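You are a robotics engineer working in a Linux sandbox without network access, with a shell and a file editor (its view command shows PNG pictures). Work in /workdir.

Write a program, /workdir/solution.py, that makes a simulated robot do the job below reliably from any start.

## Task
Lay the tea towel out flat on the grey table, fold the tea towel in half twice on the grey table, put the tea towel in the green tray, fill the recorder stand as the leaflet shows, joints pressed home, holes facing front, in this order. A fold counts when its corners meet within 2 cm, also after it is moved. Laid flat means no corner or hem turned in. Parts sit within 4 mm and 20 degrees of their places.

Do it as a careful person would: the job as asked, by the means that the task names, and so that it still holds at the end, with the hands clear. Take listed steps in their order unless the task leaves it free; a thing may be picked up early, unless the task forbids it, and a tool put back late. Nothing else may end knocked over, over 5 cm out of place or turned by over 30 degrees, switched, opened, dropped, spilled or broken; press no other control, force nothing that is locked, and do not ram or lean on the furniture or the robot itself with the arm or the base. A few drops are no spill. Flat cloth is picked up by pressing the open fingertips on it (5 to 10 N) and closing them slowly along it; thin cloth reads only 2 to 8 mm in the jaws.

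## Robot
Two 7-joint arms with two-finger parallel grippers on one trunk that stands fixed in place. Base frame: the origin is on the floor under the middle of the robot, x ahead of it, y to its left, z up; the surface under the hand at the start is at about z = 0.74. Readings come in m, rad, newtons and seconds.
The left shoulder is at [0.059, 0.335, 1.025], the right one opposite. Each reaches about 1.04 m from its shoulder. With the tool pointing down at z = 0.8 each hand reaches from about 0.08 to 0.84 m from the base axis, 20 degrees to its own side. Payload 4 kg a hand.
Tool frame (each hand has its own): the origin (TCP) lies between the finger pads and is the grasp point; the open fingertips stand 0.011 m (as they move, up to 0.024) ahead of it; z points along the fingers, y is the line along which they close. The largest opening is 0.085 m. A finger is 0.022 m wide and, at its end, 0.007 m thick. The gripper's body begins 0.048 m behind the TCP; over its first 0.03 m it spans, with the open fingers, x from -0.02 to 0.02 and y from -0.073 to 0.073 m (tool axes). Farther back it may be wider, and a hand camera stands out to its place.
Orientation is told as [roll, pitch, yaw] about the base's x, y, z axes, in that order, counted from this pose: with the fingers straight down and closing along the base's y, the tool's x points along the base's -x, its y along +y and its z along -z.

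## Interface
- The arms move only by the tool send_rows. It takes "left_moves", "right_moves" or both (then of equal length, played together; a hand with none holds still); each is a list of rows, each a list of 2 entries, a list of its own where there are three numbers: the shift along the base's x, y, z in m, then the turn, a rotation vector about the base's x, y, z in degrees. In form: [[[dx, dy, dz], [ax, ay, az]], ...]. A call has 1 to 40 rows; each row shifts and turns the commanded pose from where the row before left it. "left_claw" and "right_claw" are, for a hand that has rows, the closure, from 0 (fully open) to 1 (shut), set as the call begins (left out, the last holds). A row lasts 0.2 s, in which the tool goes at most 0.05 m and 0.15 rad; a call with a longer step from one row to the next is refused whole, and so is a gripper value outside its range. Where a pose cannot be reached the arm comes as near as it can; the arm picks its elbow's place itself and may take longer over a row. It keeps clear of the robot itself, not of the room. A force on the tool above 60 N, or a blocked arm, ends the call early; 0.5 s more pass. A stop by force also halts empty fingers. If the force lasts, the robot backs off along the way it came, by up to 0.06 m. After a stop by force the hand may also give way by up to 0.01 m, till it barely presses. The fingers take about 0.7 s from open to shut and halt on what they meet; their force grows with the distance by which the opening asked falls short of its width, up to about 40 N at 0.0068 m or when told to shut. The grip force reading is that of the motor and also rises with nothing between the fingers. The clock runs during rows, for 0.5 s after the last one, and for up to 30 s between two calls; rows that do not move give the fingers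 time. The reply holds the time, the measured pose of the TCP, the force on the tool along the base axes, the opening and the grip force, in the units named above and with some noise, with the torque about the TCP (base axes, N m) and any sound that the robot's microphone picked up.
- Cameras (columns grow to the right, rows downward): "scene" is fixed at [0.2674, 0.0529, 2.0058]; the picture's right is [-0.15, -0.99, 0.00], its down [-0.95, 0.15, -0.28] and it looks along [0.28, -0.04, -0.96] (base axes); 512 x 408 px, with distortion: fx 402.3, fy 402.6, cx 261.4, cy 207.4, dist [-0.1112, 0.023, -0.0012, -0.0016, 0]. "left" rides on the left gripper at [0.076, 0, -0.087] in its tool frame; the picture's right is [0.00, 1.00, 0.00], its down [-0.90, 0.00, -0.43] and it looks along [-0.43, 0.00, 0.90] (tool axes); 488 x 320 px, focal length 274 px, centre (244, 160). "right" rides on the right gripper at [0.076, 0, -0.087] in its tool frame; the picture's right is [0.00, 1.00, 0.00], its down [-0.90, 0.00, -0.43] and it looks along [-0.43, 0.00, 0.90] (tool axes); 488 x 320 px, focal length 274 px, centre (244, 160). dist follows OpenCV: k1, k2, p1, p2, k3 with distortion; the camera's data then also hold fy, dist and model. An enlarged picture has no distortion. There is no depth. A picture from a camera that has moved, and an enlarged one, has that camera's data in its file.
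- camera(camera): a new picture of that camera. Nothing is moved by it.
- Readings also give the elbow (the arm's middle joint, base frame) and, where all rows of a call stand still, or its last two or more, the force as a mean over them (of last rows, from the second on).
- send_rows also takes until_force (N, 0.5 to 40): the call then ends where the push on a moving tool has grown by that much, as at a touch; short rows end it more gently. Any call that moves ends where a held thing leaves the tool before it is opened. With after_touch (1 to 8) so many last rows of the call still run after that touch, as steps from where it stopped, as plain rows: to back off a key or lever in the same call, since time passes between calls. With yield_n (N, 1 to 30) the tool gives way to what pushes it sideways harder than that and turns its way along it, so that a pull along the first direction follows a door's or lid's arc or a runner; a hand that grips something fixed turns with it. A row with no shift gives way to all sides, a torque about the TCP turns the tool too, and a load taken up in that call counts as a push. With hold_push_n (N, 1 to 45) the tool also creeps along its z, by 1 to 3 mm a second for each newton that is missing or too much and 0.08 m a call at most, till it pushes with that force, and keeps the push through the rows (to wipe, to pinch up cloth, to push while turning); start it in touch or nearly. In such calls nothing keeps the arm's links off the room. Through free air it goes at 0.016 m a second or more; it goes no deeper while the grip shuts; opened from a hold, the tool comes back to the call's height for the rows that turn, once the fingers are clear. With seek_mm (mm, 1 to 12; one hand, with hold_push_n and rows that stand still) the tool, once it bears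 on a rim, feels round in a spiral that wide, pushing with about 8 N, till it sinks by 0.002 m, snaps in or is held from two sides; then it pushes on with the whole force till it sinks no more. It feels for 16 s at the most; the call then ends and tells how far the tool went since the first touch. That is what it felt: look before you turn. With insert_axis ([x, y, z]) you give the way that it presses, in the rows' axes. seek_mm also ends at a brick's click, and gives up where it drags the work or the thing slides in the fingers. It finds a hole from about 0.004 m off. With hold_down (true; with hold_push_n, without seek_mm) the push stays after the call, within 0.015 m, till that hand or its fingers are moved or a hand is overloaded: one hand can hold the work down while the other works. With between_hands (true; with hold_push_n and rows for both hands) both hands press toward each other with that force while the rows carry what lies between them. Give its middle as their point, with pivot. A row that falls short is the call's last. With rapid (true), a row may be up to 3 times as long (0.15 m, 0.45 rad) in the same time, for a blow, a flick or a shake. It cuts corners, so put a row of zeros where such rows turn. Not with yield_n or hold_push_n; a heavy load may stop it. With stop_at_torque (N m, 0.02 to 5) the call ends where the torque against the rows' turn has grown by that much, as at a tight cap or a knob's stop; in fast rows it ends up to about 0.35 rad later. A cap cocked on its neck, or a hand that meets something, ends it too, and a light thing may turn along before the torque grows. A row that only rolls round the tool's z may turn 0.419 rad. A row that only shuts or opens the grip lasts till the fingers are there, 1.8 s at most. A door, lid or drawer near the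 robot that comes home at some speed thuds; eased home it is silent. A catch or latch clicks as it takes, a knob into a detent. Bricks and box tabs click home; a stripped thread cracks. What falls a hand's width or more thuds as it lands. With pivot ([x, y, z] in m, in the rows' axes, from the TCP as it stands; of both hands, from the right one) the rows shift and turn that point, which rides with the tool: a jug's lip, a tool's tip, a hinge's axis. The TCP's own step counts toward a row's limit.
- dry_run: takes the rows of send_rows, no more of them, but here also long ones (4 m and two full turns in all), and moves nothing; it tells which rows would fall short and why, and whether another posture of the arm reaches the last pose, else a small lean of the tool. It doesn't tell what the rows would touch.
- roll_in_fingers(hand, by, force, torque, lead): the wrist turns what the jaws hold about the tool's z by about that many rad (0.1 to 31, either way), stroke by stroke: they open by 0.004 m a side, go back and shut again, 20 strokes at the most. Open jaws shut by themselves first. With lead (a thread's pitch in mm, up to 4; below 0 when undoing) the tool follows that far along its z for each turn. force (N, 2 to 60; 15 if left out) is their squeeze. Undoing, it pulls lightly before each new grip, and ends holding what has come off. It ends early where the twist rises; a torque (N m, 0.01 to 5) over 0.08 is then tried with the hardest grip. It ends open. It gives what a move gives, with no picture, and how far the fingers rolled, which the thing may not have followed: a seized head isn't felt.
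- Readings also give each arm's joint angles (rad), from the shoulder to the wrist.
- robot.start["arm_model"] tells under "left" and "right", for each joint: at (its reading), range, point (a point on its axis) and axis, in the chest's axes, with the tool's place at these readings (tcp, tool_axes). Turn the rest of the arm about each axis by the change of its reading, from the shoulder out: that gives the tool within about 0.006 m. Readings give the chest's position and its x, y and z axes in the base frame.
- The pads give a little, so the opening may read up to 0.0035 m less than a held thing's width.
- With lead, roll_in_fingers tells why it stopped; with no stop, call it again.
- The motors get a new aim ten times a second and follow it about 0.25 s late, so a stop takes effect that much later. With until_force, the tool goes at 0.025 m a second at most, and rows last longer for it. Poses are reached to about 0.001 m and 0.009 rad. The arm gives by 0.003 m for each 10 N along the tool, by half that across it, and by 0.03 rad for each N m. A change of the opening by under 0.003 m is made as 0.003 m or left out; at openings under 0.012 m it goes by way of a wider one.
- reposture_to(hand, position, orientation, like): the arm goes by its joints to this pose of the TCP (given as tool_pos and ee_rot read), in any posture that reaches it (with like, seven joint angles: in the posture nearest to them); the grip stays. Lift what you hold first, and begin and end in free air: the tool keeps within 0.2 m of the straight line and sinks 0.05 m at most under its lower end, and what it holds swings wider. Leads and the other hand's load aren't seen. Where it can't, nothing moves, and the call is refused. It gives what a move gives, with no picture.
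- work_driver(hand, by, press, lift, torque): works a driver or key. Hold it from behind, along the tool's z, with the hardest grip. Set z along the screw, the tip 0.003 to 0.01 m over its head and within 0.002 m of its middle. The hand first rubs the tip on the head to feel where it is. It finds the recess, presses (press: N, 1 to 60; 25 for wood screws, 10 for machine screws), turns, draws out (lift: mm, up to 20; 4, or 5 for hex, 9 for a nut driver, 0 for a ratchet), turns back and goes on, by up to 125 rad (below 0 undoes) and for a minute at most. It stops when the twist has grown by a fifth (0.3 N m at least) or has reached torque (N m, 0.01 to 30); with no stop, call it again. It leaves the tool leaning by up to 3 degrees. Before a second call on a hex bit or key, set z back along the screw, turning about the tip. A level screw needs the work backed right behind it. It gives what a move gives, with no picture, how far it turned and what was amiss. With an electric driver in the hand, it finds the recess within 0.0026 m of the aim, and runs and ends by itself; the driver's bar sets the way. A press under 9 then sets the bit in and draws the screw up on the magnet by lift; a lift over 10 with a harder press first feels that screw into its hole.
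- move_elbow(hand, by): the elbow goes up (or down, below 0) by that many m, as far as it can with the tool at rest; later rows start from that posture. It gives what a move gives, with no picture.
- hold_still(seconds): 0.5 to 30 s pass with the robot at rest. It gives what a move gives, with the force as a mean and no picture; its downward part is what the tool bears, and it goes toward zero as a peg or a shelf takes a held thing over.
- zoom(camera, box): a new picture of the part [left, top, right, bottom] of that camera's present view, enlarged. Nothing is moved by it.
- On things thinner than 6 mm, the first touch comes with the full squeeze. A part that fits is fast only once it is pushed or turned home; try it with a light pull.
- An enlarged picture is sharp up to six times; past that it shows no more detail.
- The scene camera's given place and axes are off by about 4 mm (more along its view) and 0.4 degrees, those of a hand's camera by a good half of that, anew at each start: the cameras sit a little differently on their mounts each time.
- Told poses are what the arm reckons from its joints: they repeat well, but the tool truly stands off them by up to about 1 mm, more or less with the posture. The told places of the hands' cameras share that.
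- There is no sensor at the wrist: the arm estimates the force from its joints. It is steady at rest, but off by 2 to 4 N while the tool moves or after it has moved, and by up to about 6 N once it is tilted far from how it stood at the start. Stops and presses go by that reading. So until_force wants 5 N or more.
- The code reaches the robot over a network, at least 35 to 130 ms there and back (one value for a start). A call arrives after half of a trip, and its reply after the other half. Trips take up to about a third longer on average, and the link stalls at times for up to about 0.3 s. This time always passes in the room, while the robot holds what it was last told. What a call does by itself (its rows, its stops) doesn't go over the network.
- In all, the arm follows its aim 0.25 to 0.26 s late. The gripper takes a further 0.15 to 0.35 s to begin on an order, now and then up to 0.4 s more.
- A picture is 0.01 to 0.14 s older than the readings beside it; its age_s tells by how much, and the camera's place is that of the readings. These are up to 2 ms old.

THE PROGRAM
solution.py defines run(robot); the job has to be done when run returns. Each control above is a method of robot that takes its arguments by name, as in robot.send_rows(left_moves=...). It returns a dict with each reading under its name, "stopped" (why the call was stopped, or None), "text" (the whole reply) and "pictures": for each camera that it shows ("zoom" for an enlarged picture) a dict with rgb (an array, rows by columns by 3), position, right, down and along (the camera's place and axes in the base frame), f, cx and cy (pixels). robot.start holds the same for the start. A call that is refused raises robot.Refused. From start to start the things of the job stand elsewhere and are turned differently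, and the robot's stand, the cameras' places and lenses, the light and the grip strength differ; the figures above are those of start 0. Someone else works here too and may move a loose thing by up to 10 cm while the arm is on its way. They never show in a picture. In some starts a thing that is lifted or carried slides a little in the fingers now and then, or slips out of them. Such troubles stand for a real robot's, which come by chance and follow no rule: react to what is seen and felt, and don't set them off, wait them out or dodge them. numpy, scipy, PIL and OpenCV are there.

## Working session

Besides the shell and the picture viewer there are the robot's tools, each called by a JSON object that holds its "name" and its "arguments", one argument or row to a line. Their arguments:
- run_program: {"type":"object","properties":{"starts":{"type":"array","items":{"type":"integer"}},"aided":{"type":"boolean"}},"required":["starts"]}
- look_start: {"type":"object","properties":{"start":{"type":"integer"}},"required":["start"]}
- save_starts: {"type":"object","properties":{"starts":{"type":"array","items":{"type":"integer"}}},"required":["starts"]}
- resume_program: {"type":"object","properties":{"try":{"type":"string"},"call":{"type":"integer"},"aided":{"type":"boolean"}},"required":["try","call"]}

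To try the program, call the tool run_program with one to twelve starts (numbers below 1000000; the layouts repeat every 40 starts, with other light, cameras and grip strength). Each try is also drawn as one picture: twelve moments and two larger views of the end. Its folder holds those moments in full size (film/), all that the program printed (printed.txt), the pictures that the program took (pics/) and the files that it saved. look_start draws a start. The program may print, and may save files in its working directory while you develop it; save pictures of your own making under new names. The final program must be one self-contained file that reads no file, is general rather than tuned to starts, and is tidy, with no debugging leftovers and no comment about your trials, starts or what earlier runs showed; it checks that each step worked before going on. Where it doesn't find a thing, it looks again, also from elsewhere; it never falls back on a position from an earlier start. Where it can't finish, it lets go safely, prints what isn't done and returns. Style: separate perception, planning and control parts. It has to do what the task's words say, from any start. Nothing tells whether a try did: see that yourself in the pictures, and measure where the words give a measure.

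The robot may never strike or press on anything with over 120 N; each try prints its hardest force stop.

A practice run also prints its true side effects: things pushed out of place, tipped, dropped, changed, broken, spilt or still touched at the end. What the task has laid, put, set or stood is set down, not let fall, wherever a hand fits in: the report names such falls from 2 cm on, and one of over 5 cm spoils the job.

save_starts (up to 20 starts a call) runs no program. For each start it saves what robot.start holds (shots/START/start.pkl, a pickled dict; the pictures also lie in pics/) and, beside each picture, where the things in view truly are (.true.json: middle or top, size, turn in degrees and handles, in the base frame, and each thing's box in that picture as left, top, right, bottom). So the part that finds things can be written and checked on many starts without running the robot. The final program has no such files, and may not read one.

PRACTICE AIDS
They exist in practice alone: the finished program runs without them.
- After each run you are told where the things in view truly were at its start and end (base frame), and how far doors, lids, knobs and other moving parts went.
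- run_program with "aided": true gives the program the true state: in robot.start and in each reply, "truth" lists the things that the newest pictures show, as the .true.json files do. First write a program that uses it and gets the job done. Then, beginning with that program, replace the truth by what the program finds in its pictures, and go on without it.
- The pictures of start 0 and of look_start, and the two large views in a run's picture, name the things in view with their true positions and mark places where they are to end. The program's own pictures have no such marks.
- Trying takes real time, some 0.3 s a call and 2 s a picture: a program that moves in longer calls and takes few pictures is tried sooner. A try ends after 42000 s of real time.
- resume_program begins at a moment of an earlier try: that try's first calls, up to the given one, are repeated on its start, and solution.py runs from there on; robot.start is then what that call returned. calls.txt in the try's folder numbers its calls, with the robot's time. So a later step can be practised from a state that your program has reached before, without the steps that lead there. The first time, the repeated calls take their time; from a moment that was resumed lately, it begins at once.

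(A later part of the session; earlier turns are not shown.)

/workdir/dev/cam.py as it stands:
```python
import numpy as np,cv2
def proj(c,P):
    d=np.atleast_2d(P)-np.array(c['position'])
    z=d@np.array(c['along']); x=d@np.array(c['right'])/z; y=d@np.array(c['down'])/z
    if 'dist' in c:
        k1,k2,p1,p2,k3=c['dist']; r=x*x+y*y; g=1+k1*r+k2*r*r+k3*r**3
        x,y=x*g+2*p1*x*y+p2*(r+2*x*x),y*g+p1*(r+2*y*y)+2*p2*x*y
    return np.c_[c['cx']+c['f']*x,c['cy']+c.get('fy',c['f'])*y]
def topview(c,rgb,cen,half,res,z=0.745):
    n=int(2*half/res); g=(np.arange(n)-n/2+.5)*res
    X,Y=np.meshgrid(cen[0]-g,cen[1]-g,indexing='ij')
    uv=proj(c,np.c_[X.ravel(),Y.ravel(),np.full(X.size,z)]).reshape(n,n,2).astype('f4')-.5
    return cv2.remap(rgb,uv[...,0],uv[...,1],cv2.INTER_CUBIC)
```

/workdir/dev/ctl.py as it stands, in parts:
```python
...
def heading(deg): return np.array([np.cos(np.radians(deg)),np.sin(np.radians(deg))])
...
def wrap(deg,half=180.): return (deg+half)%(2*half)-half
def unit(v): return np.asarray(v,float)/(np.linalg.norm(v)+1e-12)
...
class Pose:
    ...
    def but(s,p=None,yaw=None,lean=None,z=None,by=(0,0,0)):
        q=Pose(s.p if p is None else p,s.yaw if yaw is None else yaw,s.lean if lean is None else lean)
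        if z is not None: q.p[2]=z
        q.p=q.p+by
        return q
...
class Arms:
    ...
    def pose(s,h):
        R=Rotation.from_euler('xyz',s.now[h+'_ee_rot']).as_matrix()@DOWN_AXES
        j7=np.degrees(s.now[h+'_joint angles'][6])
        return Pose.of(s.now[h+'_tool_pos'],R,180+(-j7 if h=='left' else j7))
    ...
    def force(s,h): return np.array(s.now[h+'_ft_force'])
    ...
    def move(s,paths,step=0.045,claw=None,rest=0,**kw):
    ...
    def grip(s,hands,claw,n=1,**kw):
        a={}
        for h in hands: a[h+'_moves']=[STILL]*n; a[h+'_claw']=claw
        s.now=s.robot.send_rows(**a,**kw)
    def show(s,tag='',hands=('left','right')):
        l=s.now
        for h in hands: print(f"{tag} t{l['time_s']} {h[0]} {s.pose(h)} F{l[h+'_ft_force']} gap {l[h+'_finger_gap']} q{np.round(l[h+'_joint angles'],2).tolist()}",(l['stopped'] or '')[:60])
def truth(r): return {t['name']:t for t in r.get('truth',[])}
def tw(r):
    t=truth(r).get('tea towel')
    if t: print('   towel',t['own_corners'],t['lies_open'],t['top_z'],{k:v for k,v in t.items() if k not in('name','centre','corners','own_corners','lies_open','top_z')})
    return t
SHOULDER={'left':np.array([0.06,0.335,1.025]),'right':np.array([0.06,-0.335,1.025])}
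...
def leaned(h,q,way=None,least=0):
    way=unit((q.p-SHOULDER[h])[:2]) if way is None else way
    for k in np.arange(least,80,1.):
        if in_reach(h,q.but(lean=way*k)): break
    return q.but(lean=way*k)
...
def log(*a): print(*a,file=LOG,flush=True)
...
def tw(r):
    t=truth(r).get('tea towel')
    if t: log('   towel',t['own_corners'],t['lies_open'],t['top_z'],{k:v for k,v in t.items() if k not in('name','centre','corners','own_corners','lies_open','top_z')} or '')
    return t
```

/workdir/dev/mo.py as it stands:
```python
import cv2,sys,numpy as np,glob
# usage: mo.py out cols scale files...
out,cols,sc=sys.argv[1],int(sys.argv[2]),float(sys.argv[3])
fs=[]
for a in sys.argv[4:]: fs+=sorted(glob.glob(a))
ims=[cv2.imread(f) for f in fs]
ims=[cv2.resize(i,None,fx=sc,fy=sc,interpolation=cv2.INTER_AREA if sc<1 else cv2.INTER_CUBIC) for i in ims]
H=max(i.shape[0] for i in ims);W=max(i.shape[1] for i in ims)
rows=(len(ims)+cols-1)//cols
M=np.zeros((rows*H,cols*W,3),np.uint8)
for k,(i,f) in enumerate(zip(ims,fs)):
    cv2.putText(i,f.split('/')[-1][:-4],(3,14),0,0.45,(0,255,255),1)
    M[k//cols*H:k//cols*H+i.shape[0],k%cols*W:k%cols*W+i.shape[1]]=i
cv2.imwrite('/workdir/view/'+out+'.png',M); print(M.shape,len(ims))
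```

View /workdir/view/a.png

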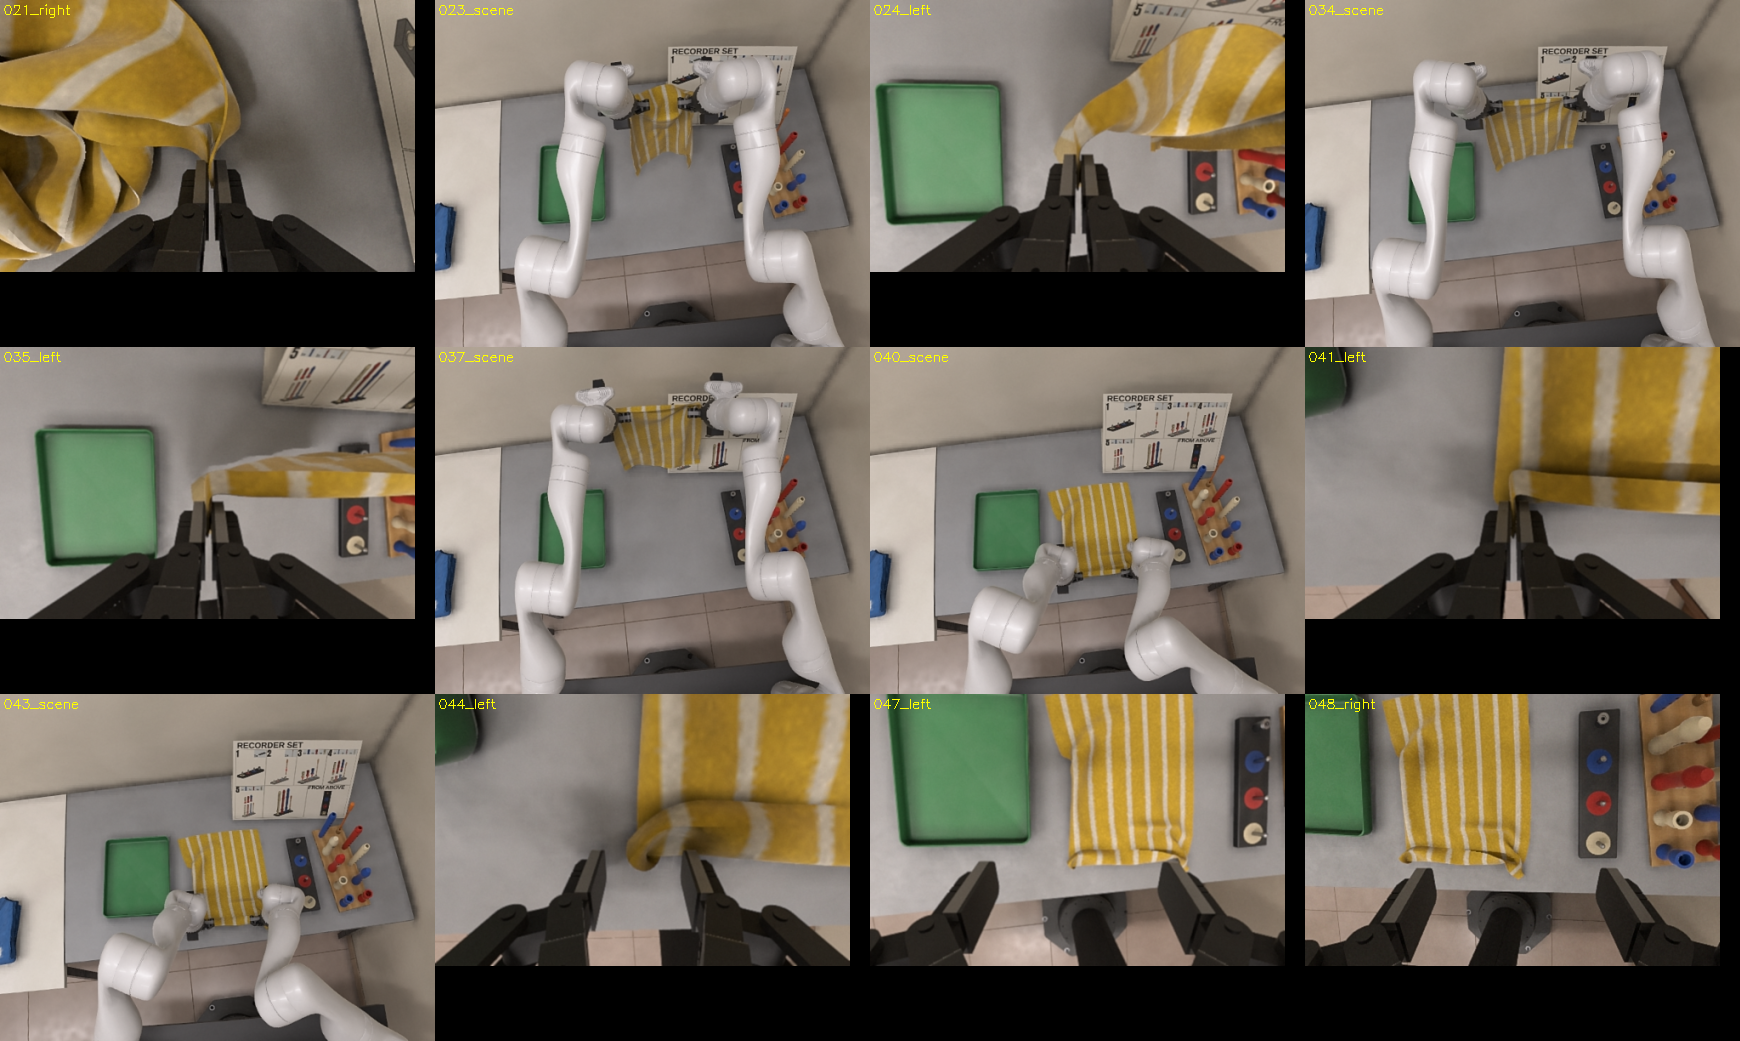

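```bash
cd /workdir
cat > dev/tow.py <<'E'
from ctl import *
H=('left','right')
def corner_pose(h,c,inward,inset=0.018,z=0.768,near=180):
    p=np.array(c[:2])+inset*heading(inward); yaw=near+wrap(inward-90-near,90)
    return side_lean(h,Pose([*p,z],yaw))
def side_lean(h,q):
    way=heading(q.yaw); way=way*np.sign(way@(q.p-SHOULDER[h])[:2])
    return leaned(h,q,way)
def pinch(a,qs,open_m=0.04,push=7):
    cl=1-open_m/0.0853
    a.move({h:[leaned(h,q.but(z=0.84)),q] for h,q in qs.items()},claw=cl,step=0.04); a.show('over',qs)
    a.grip(qs,cl,3,hold_push_n=push); a.show('push',qs)
    a.grip(qs,(1+cl)/2,1,hold_push_n=push)
    a.grip(qs,1.0,2,hold_push_n=push); a.show('shut',qs)
def zipw(ways): return {h:[q[h] for q in ways] for h in ways[0]}
def look(a,robot,x=0.6,y=0.0,z=1.12):
    a.move({h:leaned(h,a.pose(h).but(z=max(0.86,a.pose(h).p[2]))) for h in H})
    a.move({'left':Pose([x,y+0.12,z],180,(25,0)),'right':Pose([x,y-0.12,z],180,(25,0))},claw=0)
    return tw(robot.camera(camera='left'))
E
cat > solution.py <<'E'
import sys,os
sys.path.insert(0,'/workdir/dev')
from tow import *
def both(x,y,w,z,yaw): return {h:leaned(h,Pose([x,y+s*w,z],yaw[h])) for h,s in (('left',1),('right',-1))}
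def lay(a,robot,x0,x1,y0,yaw):
    d=np.sign(x1-x0)
    a.move(zipw([{h:leaned(h,a.pose(h).but(z=0.85)) for h in H},both(x0,y0,0.115,1.19,yaw)]),step=0.04); a.show('up')
    w=0.12
    for k in range(6):
        w+=0.004
        a.move(both(x0,y0,w,1.19,yaw),rest=1); a.show('w%.3f'%w)
        if abs(a.force('left')[1]-a.force('right')[1])>5: break
    w-=0.003
    tw(robot.camera(camera='scene'))
    a.move(zipw([both(x0,y0,w,1.165,yaw),both(x0+d*.05,y0,w,1.12,yaw),both(x1-d*0.04,y0,w,0.795,yaw),both(x1,y0,w,0.768,yaw)]),step=0.025); a.show('laid')
    tw(robot.camera(camera='left'))
    a.grip(H,0.5); tw(robot.camera(camera='left'))
def run(robot):
    a=Arms(robot)
    q=Pose([0.657,0.32+0.11,0.85],180)
    a.move({'left':[q,q.but(z=0.775)]},claw=0.6); a.grip(['left'],1.0); a.show('rim')
    a.move({'left':a.pose('left').but(by=[0,0.1,0.002])},step=0.02); a.show('slid')
    a.grip(['left'],0.6); a.move({'left':a.pose('left').but(z=0.9)})
    t=look(a,robot); C=np.array(t['own_corners']); log(truth(a.robot.camera(camera='scene')).get('green tray'))
    qs={'left':corner_pose('left',C[0],225),'right':corner_pose('right',C[1],135)}
    pinch(a,qs); robot.camera(camera='left'); yaw={h:qs[h].yaw for h in H}
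    lay(a,robot,0.38,0.84,0.1,yaw)
    t=look(a,robot,0.66,0.05); C=np.array(t['own_corners'])
    qs={'left':corner_pose('left',C[3],-45),'right':corner_pose('right',C[2],45)}
    pinch(a,qs); robot.camera(camera='left'); yaw={h:qs[h].yaw for h in H}
    lay(a,robot,0.92,0.46,0.12,yaw)
    t=look(a,robot,0.66,0.05)
E
```

```text
(no output)
```

{"name": "resume_program", "arguments": {
  "try": "runs/009_start1",
  "call": 40,
  "aided": true
}}

```text
start 1: the program ran to its end; ended at 139 s after 44 calls; force stops 0; side effects: none; picture: runs/010_start1/film.png
truly, at the start (base frame, m): tea towel middle [0.645, -0.029, 0.756], its own corners [[0.527, -0.063, 0.772], [0.603, -0.026, 0.741], [0.762, -0.101, 0.758], [0.63, 0.097, 0.741]], 29% lying open; grey table top [0.724, -0.016, 0.74], turned -88.0 degrees; towel tray top [0.657, 0.32, 0.744], turned -91.0 degrees; recorder stand middle [0.624, -0.255, 0.765], turned -87.0 degrees; cleaning rod middle [0.773, -0.402, 0.855], turned -81.0 degrees; cream foot joint middle [0.571, -0.372, 0.781], turned -81.0 degrees; red foot joint middle [0.518, -0.449, 0.781], turned -81.0 degrees; blue foot joint middle [0.508, -0.382, 0.781], turned -81.0 degrees; cream middle joint middle [0.645, -0.429, 0.835], turned -81.0 degrees; cream head joint middle [0.697, -0.352, 0.811], turned -81.0 degrees; red middle joint middle [0.708, -0.419, 0.835], turned -81.0 degrees; red head joint middle [0.634, -0.362, 0.811], turned -81.0 degrees; blue middle joint middle [0.761, -0.342, 0.835], turned -81.0 degrees; blue head joint middle [0.582, -0.439, 0.811], turned -81.0 degrees; drying board middle [0.64, -0.395, 0.759], turned -81.0 degrees; green tray middle [0.657, 0.32, 0.755], turned -91.0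 degrees
truly, at the end (base frame, m): tea towel middle [0.623, 0.125, 0.742], its own corners [[0.813, 0.269, 0.741], [0.814, -0.015, 0.741], [0.445, -0.01, 0.765], [0.446, 0.259, 0.761]], 97% lying open; grey table top [0.724, -0.016, 0.74], turned -88.0 degrees; towel tray top [0.658, 0.419, 0.744], turned -90.0 degrees; recorder stand middle [0.624, -0.255, 0.765], turned -87.0 degrees; cleaning rod middle [0.773, -0.402, 0.855], turned -81.0 degrees; cream foot joint middle [0.571, -0.372, 0.781], turned -81.0 degrees; red foot joint middle [0.518, -0.449, 0.781], turned -81.0 degrees; blue foot joint middle [0.508, -0.382, 0.781], turned -81.0 degrees; cream middle joint middle [0.645, -0.429, 0.835], turned -81.0 degrees; cream head joint middle [0.697, -0.352, 0.811], turned -81.0 degrees; red middle joint middle [0.708, -0.419, 0.835], turned -81.0 degrees; red head joint middle [0.634, -0.362, 0.811], turned -81.0 degrees; blue middle joint middle [0.761, -0.342, 0.835], turned -81.0 degrees; blue head joint middle [0.582, -0.439, 0.811], turned -81.0 degrees; leaflet middle [0.944, -0.252, 0.873], turned -95.0 degrees; green tray middle [0.658, 0.419, 0.755], turned -90.0 degrees
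```

```bash
cd /workdir; d=$(ls -d runs/* | tail -1); cat $d/log.txt; python3 dev/mo.py a 4 0.85 "$d/pics/*.png"
```

```text
rim t62.3 l [0.657 0.431 0.778] y180 l[ 0. -0.] F[-0.5, -0.7, -0.6] g0.0032 | r [ 0.551 -0.14   1.1  ] y180 l[18.  7.] F[-1.1, -0.7, 0.5] g0.0853 
slid t64.1 l [0.657 0.53  0.779] y180 l[0. 0.] F[0.2, -2.6, 1.1] g0.0028 | r [ 0.551 -0.14   1.1  ] y180 l[18.  7.] F[-1.3, -0.7, 0.5] g0.0853 
   towel [[0.79, 0.177, 0.741], [0.809, -0.116, 0.741], [0.438, -0.111, 0.749], [0.474, 0.141, 0.748]] 0.81 0.771 
None
over t76.0 l [0.778 0.163 0.769] y135 l[ 5. -5.] F[-0.4, -0.4, -0.8] g0.0405 | r [ 0.796 -0.103  0.767] y225 l[10. 10.] F[0.6, 0.1, 0.2] g0.04 
push t77.2 l [0.779 0.162 0.765] y135 l[ 5. -5.] F[-0.7, -0.9, 4.8] g0.0405 | r [ 0.798 -0.101  0.766] y225 l[10. 10.] F[-0.1, 0.8, 6.2] g0.04 
shut t84.3 l [0.78  0.158 0.766] y135 l[ 6. -5.] F[1.6, -2.3, 7.4] g0.0024 | r [ 0.799 -0.097  0.768] y225 l[10. 10.] F[-0.8, 3.7, 6.0] g0.0024 
up t89.1 l [0.379 0.219 1.182] y135 l[-0.  0.] F[-0.1, -0.6, 0.4] g0.002 | r [ 0.381 -0.02   1.182] y225 l[-0. -0.] F[0.8, -0.8, -1.3] g0.0024 
w0.124 t90.9 l [0.379 0.224 1.187] y135 l[-0.  0.] F[-0.2, 0.5, 0.7] g0.002 | r [ 0.379 -0.024  1.19 ] y225 l[-0. -0.] F[1.5, -0.1, -0.1] g0.0024 
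w0.128 t91.8 l [0.38  0.228 1.19 ] y135 l[-0.  0.] F[-0.9, 0.4, 0.8] g0.002 | r [ 0.38  -0.028  1.19 ] y225 l[0. 0.] F[0.8, 1.6, 0.0] g0.0024 
w0.132 t92.8 l [0.379 0.231 1.19 ] y135 l[-0. -0.] F[-0.2, -1.6, 1.0] g0.002 | r [ 0.38  -0.032  1.191] y225 l[-0.  0.] F[0.0, 1.7, 0.1] g0.0024 
w0.136 t93.8 l [0.38  0.234 1.191] y135 l[ 0. -0.] F[0.0, -4.8, 0.0] g0.002 | r [ 0.38  -0.035  1.189] y225 l[ 0. -0.] F[-0.1, 4.6, 1.1] g0.0024 
   towel [[0.377, 0.238, 1.165], [0.375, -0.039, 1.163], [0.363, -0.031, 0.801], [0.361, 0.258, 0.826]] 0.1 1.178 
laid t99.8 l [0.84  0.236 0.768] y135 l[15. -2.] F[1.6, -1.0, 2.0] g0.002 | r [ 0.841 -0.034  0.771] y225 l[23.  9.] F[-1.5, 0.8, 0.6] g0.0024 
   towel [[0.844, 0.239, 0.742], [0.846, -0.034, 0.744], [0.47, -0.03, 0.741], [0.49, 0.258, 0.755]] 0.97 0.756 
   towel [[0.829, 0.226, 0.74], [0.841, -0.033, 0.741], [0.47, -0.03, 0.741], [0.49, 0.258, 0.755]] 0.95 0.758 
   towel [[0.839, 0.238, 0.741], [0.854, -0.036, 0.741], [0.47, -0.03, 0.741], [0.49, 0.258, 0.755]] 0.97 0.756 
over t108.7 l [0.503 0.246 0.768] y225 l[-0. -0.] F[-0.6, 0.2, 0.3] g0.04 | r [ 0.484 -0.017  0.769] y135 l[-0.  0.] F[0.0, -1.5, 0.4] g0.04 
push t109.9 l [0.504 0.245 0.763] y225 l[ 0. -0.] F[-0.3, -1.1, 8.7] g0.0405 | r [ 0.484 -0.018  0.764] y135 l[0. 0.] F[-0.3, -1.5, 6.8] g0.04 
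shut t117.3 l [0.504 0.242 0.765] y225 l[ 0. -1.] F[0.4, -3.7, 7.1] g0.0028 | r [ 0.485 -0.014  0.769] y135 l[0. 0.] F[-0.6, 2.4, 6.7] g0.006 
up t121.5 l [0.919 0.238 1.186] y225 l[53. -6.] F[0.7, 1.6, -0.6] g0.0028 | r [0.918 0.003 1.184] y134 l[60. 23.] F[0.1, 0.0, -2.2] g0.002 
w0.124 t123.2 l [0.919 0.244 1.19 ] y225 l[54. -5.] F[0.0, 0.3, -0.8] g0.0028 | r [ 0.92  -0.004  1.19 ] y135 l[60. 23.] F[0.3, 0.3, -0.8] g0.002 
w0.128 t124.3 l [0.92  0.247 1.19 ] y225 l[53. -6.] F[-0.6, -0.9, -1.5] g0.0028 | r [ 0.92  -0.008  1.189] y135 l[60. 23.] F[-0.5, 1.0, -1.2] g0.002 
w0.132 t125.2 l [0.92 0.25 1.19] y225 l[53. -6.] F[-0.9, -3.7, -0.8] g0.0028 | r [ 0.919 -0.009  1.19 ] y135 l[60. 23.] F[0.2, 3.0, -2.2] g0.002 
   towel [[0.953, 0.266, 0.864], [0.94, -0.014, 0.866], [0.934, -0.006, 1.184], [0.93, 0.252, 1.186]] 0.11 1.195 
laid t131.3 l [0.461 0.249 0.769] y225 l[0. 0.] F[1.1, -7.1, 1.9] g0.0028 | r [ 0.464 -0.007  0.777] y136 l[1. 1.] F[2.2, 7.5, 10.4] g0.002 
   towel [[0.813, 0.269, 0.741], [0.814, -0.015, 0.741], [0.466, -0.009, 0.76], [0.464, 0.252, 0.76]] 0.92 0.77 
   towel [[0.813, 0.269, 0.741], [0.814, -0.015, 0.741], [0.467, 0.003, 0.768], [0.446, 0.258, 0.762]] 0.94 0.776 
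   towel [[0.813, 0.269, 0.741], [0.814, -0.015, 0.741], [0.445, -0.01, 0.765], [0.446, 0.259, 0.761]] 0.97 0.765 
(1388, 1740, 3) 13
```

View /workdir/view/a.png

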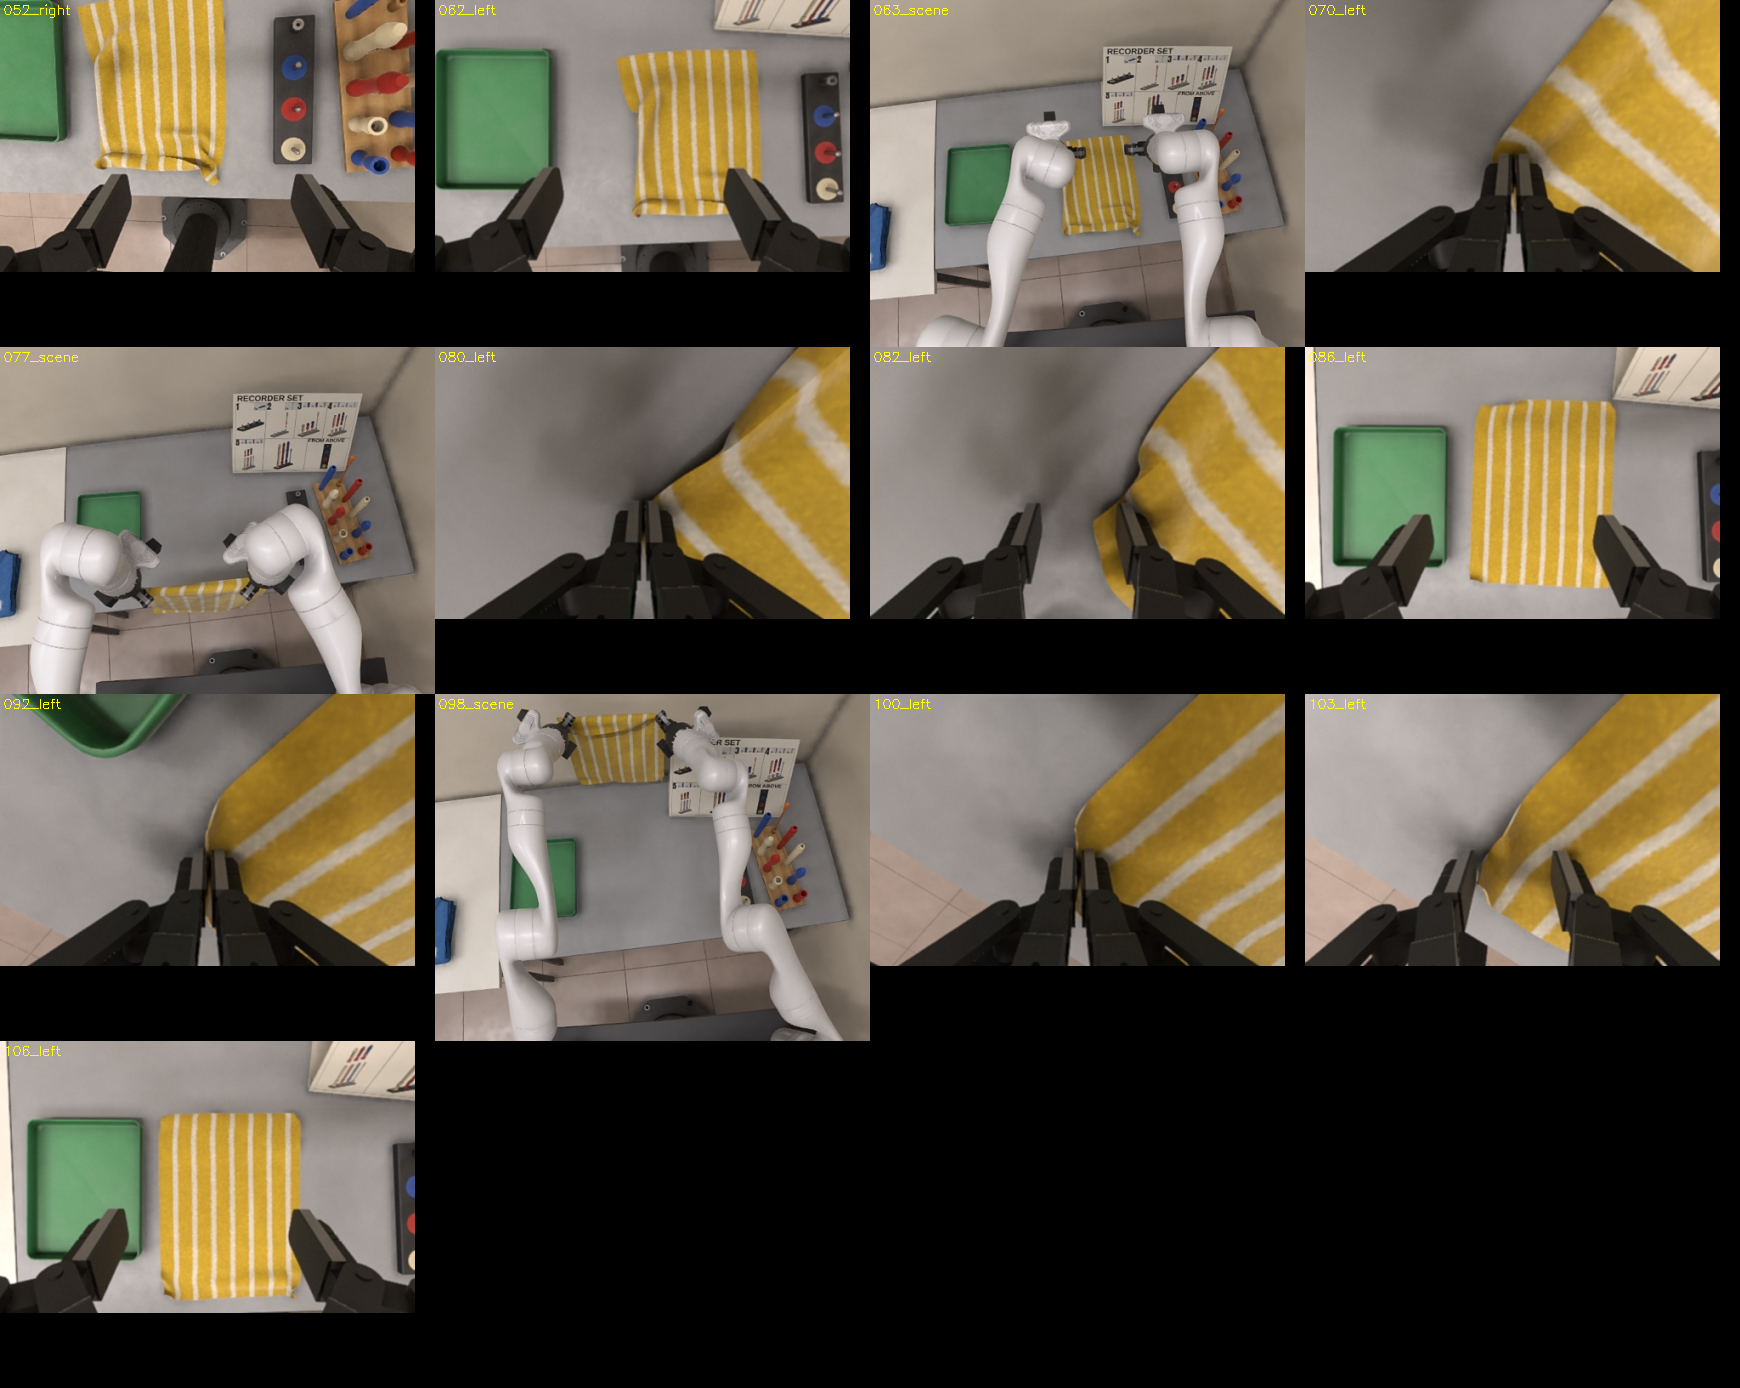

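```bash
cd /workdir
cat >> dev/tow.py <<'E'
from cam import proj
def zoom_at(robot,h,pic,P,half):
    uv=proj(pic,P)[0]; r=pic['f']*half/((np.array(P)-pic['position'])@pic['along'])
    return robot.zoom(camera=h,box=[int(max(0,uv[0]-r*1.52)),int(max(0,uv[1]-r)),int(min(488,uv[0]+r*1.52)),int(min(320,uv[1]+r))])['pictures']['zoom']
def corners(a,robot,C):
    pic=robot.camera(camera='left')['pictures']['left']
    for c in C: zoom_at(robot,'left',pic,c,0.04)
def wipe(a,h,c,inward,z,back=0.045,out=0.02):
    q=corner_pose(h,c,inward,back,z); e=corner_pose(h,c,inward,-out,z)
    a.move({h:[leaned(h,q.but(z=0.82)),q]},claw=1.0); a.show('w0',[h])
    a.move({h:e},step=0.008); a.show('w1',[h])
    a.move({h:leaned(h,e.but(z=0.82))})
E
cat > solution.py <<'E'
import sys,os
sys.path.insert(0,'/workdir/dev')
from tow import *
def run(robot):
    a=Arms(robot)
    t=look(a,robot,0.62,0.0); C=np.array(t['own_corners']); corners(a,robot,C)
    wipe(a,'left',C[3],-45,0.767)
    wipe(a,'right',C[2],45,0.7655)
    q=corner_pose('left',C[0],225,0.008,0.77)
    a.move({'left':[leaned('left',q.but(z=0.82)),q]},claw=1.0); a.grip(['left'],1.0,3,hold_push_n=8); a.show('press')
    a.move({'left':leaned('left',q.but(z=0.84))})
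    a.move({'left':Pose([0.55,0.3,0.9])})
    q=corner_pose('right',C[1],135,0.03,0.77)
    a.move({'right':[leaned('right',q.but(z=0.82)),q]},claw=1.0); a.grip(['right'],1.0,3,hold_push_n=4); a.show('press')
    a.move({'right':a.pose('right').but(by=[-0.012,0.012,0])},step=0.004,hold_push_n=4); a.show('in')
    a.move({'right':a.pose('right').but(by=[0.012,-0.012,0])},step=0.004,hold_push_n=4); a.show('out')
    t=look(a,robot,0.62,0.0); C=np.array(t['own_corners']); corners(a,robot,C)
E
```

```text
(no output)
```

{"name": "resume_program", "arguments": {
  "try": "runs/010_start1",
  "call": 84,
  "aided": true
}}

```text
start 1: the program ran to its end; ended at 177 s after 30 calls; force stops 0; side effects: none; picture: runs/011_start1/film.png
truly, at the start (base frame, m): tea towel middle [0.645, -0.029, 0.756], its own corners [[0.527, -0.063, 0.772], [0.603, -0.026, 0.741], [0.762, -0.101, 0.758], [0.63, 0.097, 0.741]], 29% lying open; grey table top [0.724, -0.016, 0.74], turned -88.0 degrees; towel tray top [0.657, 0.32, 0.744], turned -91.0 degrees; recorder stand middle [0.624, -0.255, 0.765], turned -87.0 degrees; cleaning rod middle [0.773, -0.402, 0.855], turned -81.0 degrees; cream foot joint middle [0.571, -0.372, 0.781], turned -81.0 degrees; red foot joint middle [0.518, -0.449, 0.781], turned -81.0 degrees; blue foot joint middle [0.508, -0.382, 0.781], turned -81.0 degrees; cream middle joint middle [0.645, -0.429, 0.835], turned -81.0 degrees; cream head joint middle [0.697, -0.352, 0.811], turned -81.0 degrees; red middle joint middle [0.708, -0.419, 0.835], turned -81.0 degrees; red head joint middle [0.634, -0.362, 0.811], turned -81.0 degrees; blue middle joint middle [0.761, -0.342, 0.835], turned -81.0 degrees; blue head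 joint middle [0.582, -0.439, 0.811], turned -81.0 degrees; drying board middle [0.64, -0.395, 0.759], turned -81.0 degrees; green tray middle [0.657, 0.32, 0.755], turned -91.0 degrees
truly, at the end (base frame, m): tea towel middle [0.559, 0.114, 0.739], its own corners [[0.752, 0.253, 0.741], [0.746, -0.029, 0.741], [0.388, -0.029, 0.7], [0.367, 0.251, 0.745]], 94% lying open; grey table top [0.724, -0.016, 0.74], turned -88.0 degrees; towel tray top [0.658, 0.419, 0.744], turned -90.0 degrees; recorder stand middle [0.624, -0.255, 0.765], turned -87.0 degrees; cleaning rod middle [0.773, -0.402, 0.855], turned -81.0 degrees; cream foot joint middle [0.571, -0.372, 0.781], turned -81.0 degrees; red foot joint middle [0.518, -0.449, 0.781], turned -81.0 degrees; blue foot joint middle [0.508, -0.382, 0.781], turned -81.0 degrees; cream middle joint middle [0.645, -0.429, 0.835], turned -81.0 degrees; cream head joint middle [0.697, -0.352, 0.811], turned -81.0 degrees; red middle joint middle [0.708, -0.419, 0.835], turned -81.0 degrees; red head joint middle [0.634, -0.362, 0.811], turned -81.0 degrees; blue middle joint middle [0.761, -0.342, 0.835], turned -81.0 degrees; blue head joint middle [0.582, -0.439, 0.811], turned -81.0 degrees
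```

```bash
cd /workdir; d=$(ls -d runs/* | tail -1); cat $d/log.txt; python3 dev/mo.py a 4 0.7 "$d/pics/*zoom.png"
```

```text
   towel [[0.813, 0.269, 0.741], [0.814, -0.015, 0.741], [0.445, -0.01, 0.765], [0.446, 0.259, 0.761]] 0.97 0.765 
w0 t145.7 l [0.477 0.227 0.766] y225 l[-0.  0.] F[0.6, 1.5, 0.5] g0.0 
w1 t148.1 l [0.431 0.273 0.768] y225 l[0. 0.] F[-0.4, -1.1, -0.7] g0.0 
w0 t151.9 r [0.477 0.022 0.766] y135 l[-0. -0.] F[0.8, 0.5, 3.8] g0.0 
w1 t154.3 r [ 0.431 -0.023  0.766] y135 l[0. 0.] F[2.0, -1.9, -0.2] g0.0 
press t160.2 l [0.808 0.263 0.765] y135 l[ 8. -8.] F[-0.1, 1.6, 4.9] g0.0 | r [ 0.431 -0.025  0.82 ] y135 l[-0. -0.] F[0.8, -0.8, -0.4] g0.0 
press t169.0 l [0.55 0.3  0.9 ] y180 l[-0.  0.] F[1.4, 0.3, 0.5] g0.0 | r [0.794 0.009 0.767] y225 l[15. 15.] F[-1.0, -1.6, 2.3] g0.0 
in t170.6 l [0.55 0.3  0.9 ] y180 l[-0.  0.] F[1.3, 0.2, 0.5] g0.0 | r [0.783 0.02  0.767] y225 l[15. 15.] F[0.6, -3.7, 2.6] g0.0 
out t172.1 l [0.55 0.3  0.9 ] y180 l[-0.  0.] F[1.4, 0.3, 0.5] g0.0 | r [0.792 0.012 0.767] y225 l[15. 15.] F[-2.6, 1.7, 3.4] g0.0 
   towel [[0.752, 0.253, 0.741], [0.746, -0.029, 0.741], [0.388, -0.029, 0.7], [0.367, 0.251, 0.745]] 0.94 0.75 
(448, 1368, 3) 8
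```

View /workdir/view/a.png

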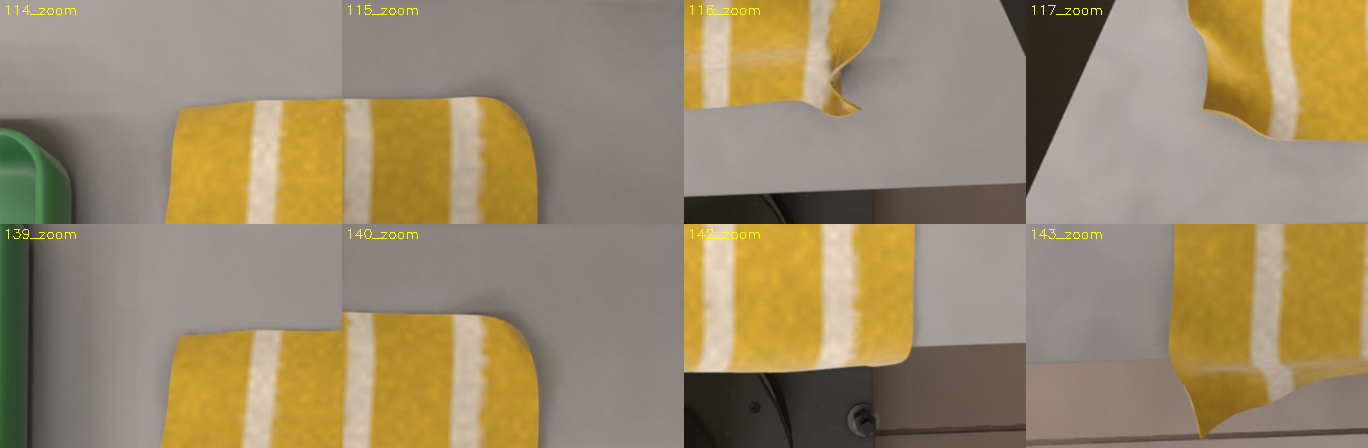

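```bash
cd /workdir
cat >> dev/tow.py <<'E'
def pinch2(a,qs,opens,push=7):
    def grip(f,n):
        k={}
        for h in qs: k[h+'_moves']=[STILL]*n; k[h+'_claw']=1-f*opens[h]/0.0853
        a.now=a.robot.send_rows(**k,hold_push_n=push)
    for h,q in qs.items(): a.move({h:[leaned(h,q.but(z=0.84)),q]},claw=1-opens[h]/0.0853,step=0.04)
    grip(1,3); a.show('push',qs); grip(.5,1); grip(0,2); a.show('shut',qs)
def unpinch(a,h,inward,opening,push=5):
    a.grip([h],1.0,3,hold_push_n=push); a.show('down',[h])
    for k in (1,2):
        a.move({h:a.pose(h).but(by=[*(-heading(inward)*opening/4),0])},claw=1-k/2*opening/0.0853,step=0.005,hold_push_n=push)
    a.show('spread',[h])
E
cat > solution.py <<'E'
import sys,os
sys.path.insert(0,'/workdir/dev')
from tow import *
def run(robot):
    a=Arms(robot)
    t=tw(robot.camera(camera='left')); C=np.array(t['own_corners'])
    I={'left':225,'right':135}; O={'left':.028,'right':.038}
    qs={'left':corner_pose('left',C[0],225,0.026),'right':corner_pose('right',C[1],135,0.034)}
    pinch2(a,qs,O); robot.camera(camera='left'); tw(robot.camera(camera='right'))
    a.move({h:leaned(h,qs[h].but(by=[-0.05,0,0.14])) for h in H},rest=3); a.show('up'); robot.camera(camera='left'); tw(robot.camera(camera='right'))
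    a.move({h:qs[h].but(by=[*(0.012*heading(I[h])),0.002]) for h in H},step=0.025)
    for h in H: unpinch(a,h,I[h],O[h]+0.004)
    robot.camera(camera='left'); tw(robot.camera(camera='right'))
    t=look(a,robot,0.66,0.0); C=np.array(t['own_corners']); corners(a,robot,C[:2])
E
```

```text
(no output)
```

{"name": "resume_program", "arguments": {
  "try": "runs/009_start1",
  "call": 40,
  "aided": true
}}

```text
start 1: the program ran to its end; ended at 89 s after 26 calls; force stops 0; side effects: none; picture: runs/012_start1/film.png
truly, at the start (base frame, m): tea towel middle [0.645, -0.029, 0.756], its own corners [[0.527, -0.063, 0.772], [0.603, -0.026, 0.741], [0.762, -0.101, 0.758], [0.63, 0.097, 0.741]], 29% lying open; grey table top [0.724, -0.016, 0.74], turned -88.0 degrees; towel tray top [0.657, 0.32, 0.744], turned -91.0 degrees; recorder stand middle [0.624, -0.255, 0.765], turned -87.0 degrees; cleaning rod middle [0.773, -0.402, 0.855], turned -81.0 degrees; cream foot joint middle [0.571, -0.372, 0.781], turned -81.0 degrees; red foot joint middle [0.518, -0.449, 0.781], turned -81.0 degrees; blue foot joint middle [0.508, -0.382, 0.781], turned -81.0 degrees; cream middle joint middle [0.645, -0.429, 0.835], turned -81.0 degrees; cream head joint middle [0.697, -0.352, 0.811], turned -81.0 degrees; red middle joint middle [0.708, -0.419, 0.835], turned -81.0 degrees; red head joint middle [0.634, -0.362, 0.811], turned -81.0 degrees; blue middle joint middle [0.761, -0.342, 0.835], turned -81.0 degrees; blue head joint middle [0.582, -0.439, 0.811], turned -81.0 degrees; drying board middle [0.64, -0.395, 0.759], turned -81.0 degrees; green tray middle [0.657, 0.32, 0.755], turned -91.0 degrees
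truly, at the end (base frame, m): tea towel middle [0.623, 0.011, 0.744], its own corners [[0.749, 0.159, 0.741], [0.819, -0.118, 0.741], [0.438, -0.12, 0.741], [0.484, 0.139, 0.749]], 80% lying open; grey table top [0.724, -0.016, 0.74], turned -88.0 degrees; towel tray top [0.657, 0.32, 0.744], turned -91.0 degrees; recorder stand middle [0.624, -0.255, 0.765], turned -87.0 degrees; cleaning rod middle [0.773, -0.402, 0.855], turned -81.0 degrees; cream foot joint middle [0.571, -0.372, 0.781], turned -81.0 degrees; red foot joint middle [0.518, -0.449, 0.781], turned -81.0 degrees; blue foot joint middle [0.508, -0.382, 0.781], turned -81.0 degrees; cream middle joint middle [0.645, -0.429, 0.835], turned -81.0 degrees; cream head joint middle [0.697, -0.352, 0.811], turned -81.0 degrees; red middle joint middle [0.708, -0.419, 0.835], turned -81.0 degrees; red head joint middle [0.634, -0.362, 0.811], turned -81.0 degrees; blue middle joint middle [0.761, -0.342, 0.835], turned -81.0 degrees; blue head joint middle [0.582, -0.439, 0.811], turned -81.0 degrees; leaflet middle [0.936, -0.244, 0.873], turned -93.0 degrees; green tray middle [0.657, 0.32, 0.755], turned -91.0 degrees
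```

```bash
cd /workdir; d=$(ls -d runs/* | tail -1); cat $d/log.txt; python3 dev/mo.py a 4 0.7 $(ls $d/pics/*.png | tail -10 | grep -v -e xx)
```

```text
   towel [[0.79, 0.177, 0.741], [0.809, -0.116, 0.741], [0.438, -0.111, 0.749], [0.474, 0.141, 0.748]] 0.81 0.771 
push t65.6 l [0.774 0.158 0.766] y135 l[ 4. -4.] F[1.3, 0.7, 4.6] g0.0284 | r [ 0.787 -0.09   0.766] y225 l[8. 9.] F[-1.3, -2.6, 4.4] g0.0379 
shut t73.1 l [0.775 0.156 0.766] y135 l[ 5. -5.] F[0.5, -1.2, 7.4] g0.0004 | r [ 0.787 -0.086  0.767] y225 l[8. 9.] F[-1.4, 2.1, 6.4] g0.0024 
   towel [[0.784, 0.17, 0.74], [0.797, -0.101, 0.741], [0.438, -0.119, 0.741], [0.483, 0.14, 0.749]] 0.82 0.769 
up t75.2 l [0.72  0.159 0.901] y135 l[ 1. -0.] F[0.9, -3.0, 0.2] g0.0004 | r [ 0.734 -0.094  0.904] y225 l[7. 2.] F[-0.3, 1.0, -1.5] g0.0024 
   towel [[0.719, 0.168, 0.862], [0.743, -0.113, 0.878], [0.438, -0.119, 0.741], [0.484, 0.139, 0.749]] 0.68 0.897 
down t79.1 l [0.764 0.153 0.767] y135 l[ 4. -4.] F[1.2, 0.0, 3.2] g0.0 
spread t81.5 l [0.775 0.161 0.766] y135 l[ 4. -4.] F[0.4, -1.8, 3.8] g0.0323 
down t82.7 r [ 0.778 -0.086  0.767] y225 l[9. 8.] F[0.5, -1.2, 5.0] g0.0024 
spread t85.1 r [ 0.792 -0.1    0.764] y225 l[9. 9.] F[0.7, 0.6, 3.7] g0.042 
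   towel [[0.746, 0.16, 0.741], [0.814, -0.124, 0.741], [0.438, -0.12, 0.741], [0.484, 0.139, 0.749]] 0.79 0.769 
   towel [[0.749, 0.159, 0.741], [0.819, -0.118, 0.741], [0.438, -0.12, 0.741], [0.484, 0.139, 0.749]] 0.8 0.769 
(672, 1368, 3) 10
```

View /workdir/view/a.png

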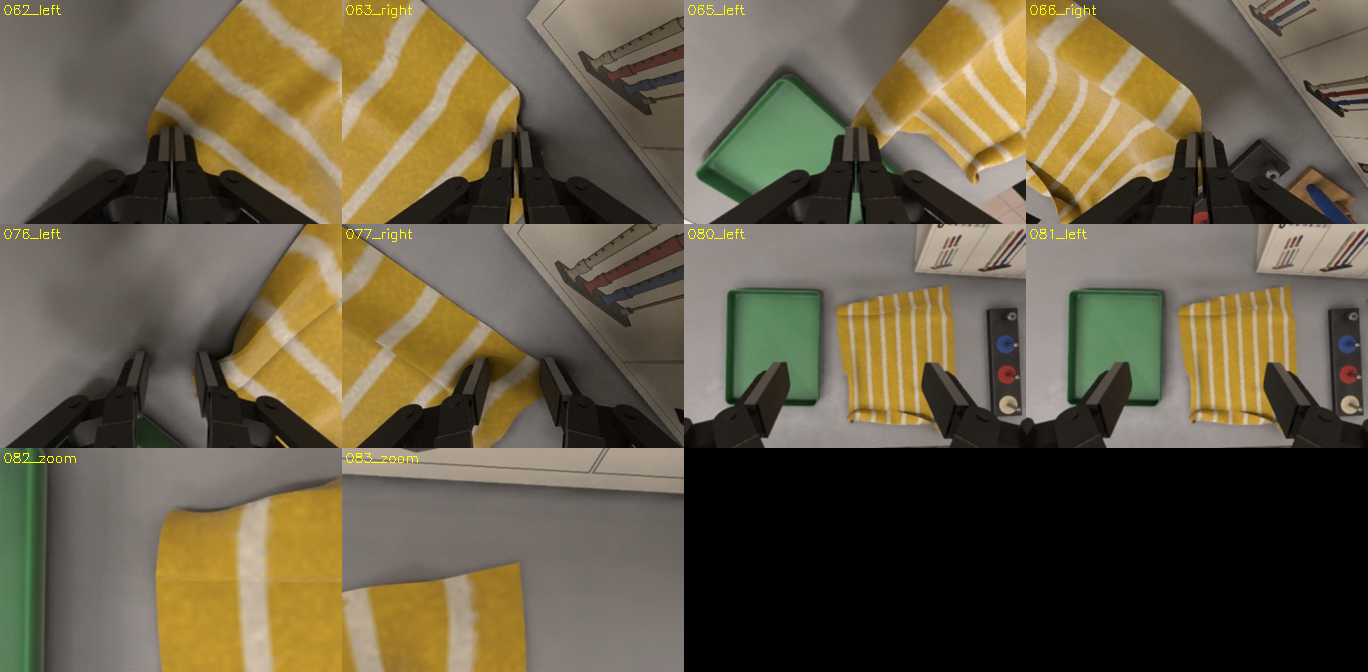

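```bash
cd /workdir
cat >> dev/tow.py <<'E'
def both(x,y,w,z,yaw): return {h:leaned(h,Pose([x,y+s*w,z],yaw[h])) for h,s in (('left',1),('right',-1))}
def pair(mid,across,w,z,yaw): return {h:leaned(h,Pose([*(np.array(mid[:2])+s*w*np.array(across)),z],yaw[h])) for h,s in (('left',1),('right',-1))}
def fold_mid(a,robot,P,d,half,end,opening=.04,tag=''):
    """P: grip points by hand, d: lay direction (deg), end: where the crease middle is to end"""
    qs={h:side_lean(h,Pose([*P[h][:2],0.769],YAW[h])) for h in H}
    pinch2(a,qs,{h:opening for h in H}); robot.camera(camera='left'); robot.camera(camera='right')
    v=(a.pose('left').p-a.pose('right').p)[:2]; w=np.linalg.norm(v)/2; v=unit(v); mid=(a.pose('left').p+a.pose('right').p)[:2]/2
    D=heading(d); yaw={h:qs[h].yaw for h in H}; top=0.764+half; s0=np.array(end)-D*(half+0.03)
    a.move(zipw([pair(mid,v,w,top+0.02,yaw),pair(s0,v,w,top+0.02,yaw)]),step=0.03,rest=2); a.show('up'); tw(robot.camera(camera='scene'))
    a.move(zipw([pair(s0,v,w,top-0.02,yaw),pair(s0+D*.04,v,w,top-0.045,yaw),pair(end-D*0.02,v,w,0.785,yaw),pair(end,v,w,0.772,yaw)]),step=0.02); a.show('laid')
    tw(robot.camera(camera='scene'))
    a.grip(H,0.6); a.move({h:leaned(h,a.pose(h).but(by=[*(D*.012),0.06])) for h in H},step=0.02)
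YAW={}
E
cat > solution.py <<'E'
import sys,os
sys.path.insert(0,'/workdir/dev')
from tow import *
def run(robot):
    a=Arms(robot)
    t=tw(robot.camera(camera='left')); C=np.array(t['own_corners'])
    q=Pose([0.657,0.32+0.11,0.85],180)
    a.move({'left':[q,q.but(z=0.775)]},claw=0.6); a.grip(['left'],1.0)
    a.move({'left':a.pose('left').but(by=[0,0.12,0.002])},step=0.03)
    a.grip(['left'],0.6); a.move({'left':a.pose('left').but(z=0.9)})
    I={'left':225,'right':135}; O={'left':.04,'right':.04}
    qs={'left':corner_pose('left',C[0],225,0.035),'right':corner_pose('right',C[1],135,0.035)}
    pinch2(a,qs,O); yaw={h:qs[h].yaw for h in H}; x0,x1,y0=0.38,0.82,0.14
    a.move(zipw([{h:leaned(h,a.pose(h).but(z=0.85)) for h in H},both(x0,y0,0.105,1.16,yaw)]),step=0.04); a.show('up')
    w=0.108
    for k in range(6):
        w+=0.004
        a.move(both(x0,y0,w,1.16,yaw),rest=1); a.show('w%.3f'%w)
        if abs(a.force('left')[1]-a.force('right')[1])>5: break
    w-=0.003
    tw(robot.camera(camera='scene'))
    last=both(x1,y0,w,0.77,yaw); last={h:side_lean(h,last[h]) for h in H}
    a.move(zipw([both(x0,y0,w,1.12,yaw),both(x0+.06,y0,w,1.08,yaw),both(x1-0.04,y0,w,0.795,yaw),last]),step=0.025); a.show('laid')
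    for h in H: unpinch(a,h,I[h],0.044)
    t=look(a,robot,0.64,0.02); C=np.array(t['own_corners'])
    L=(C[0]+C[3])/2; R=(C[1]+C[2])/2; v=unit(L-R)
    YAW.update(left=90,right=270)
    fold_mid(a,robot,{'left':L-v*.015,'right':R+v*.015},0,0.2,np.array([0.68,0.12]))
    t=look(a,robot,0.62,0.0); C=np.array(t['own_corners']); corners(a,robot,C[:2])
E
```

```text
(no output)
```

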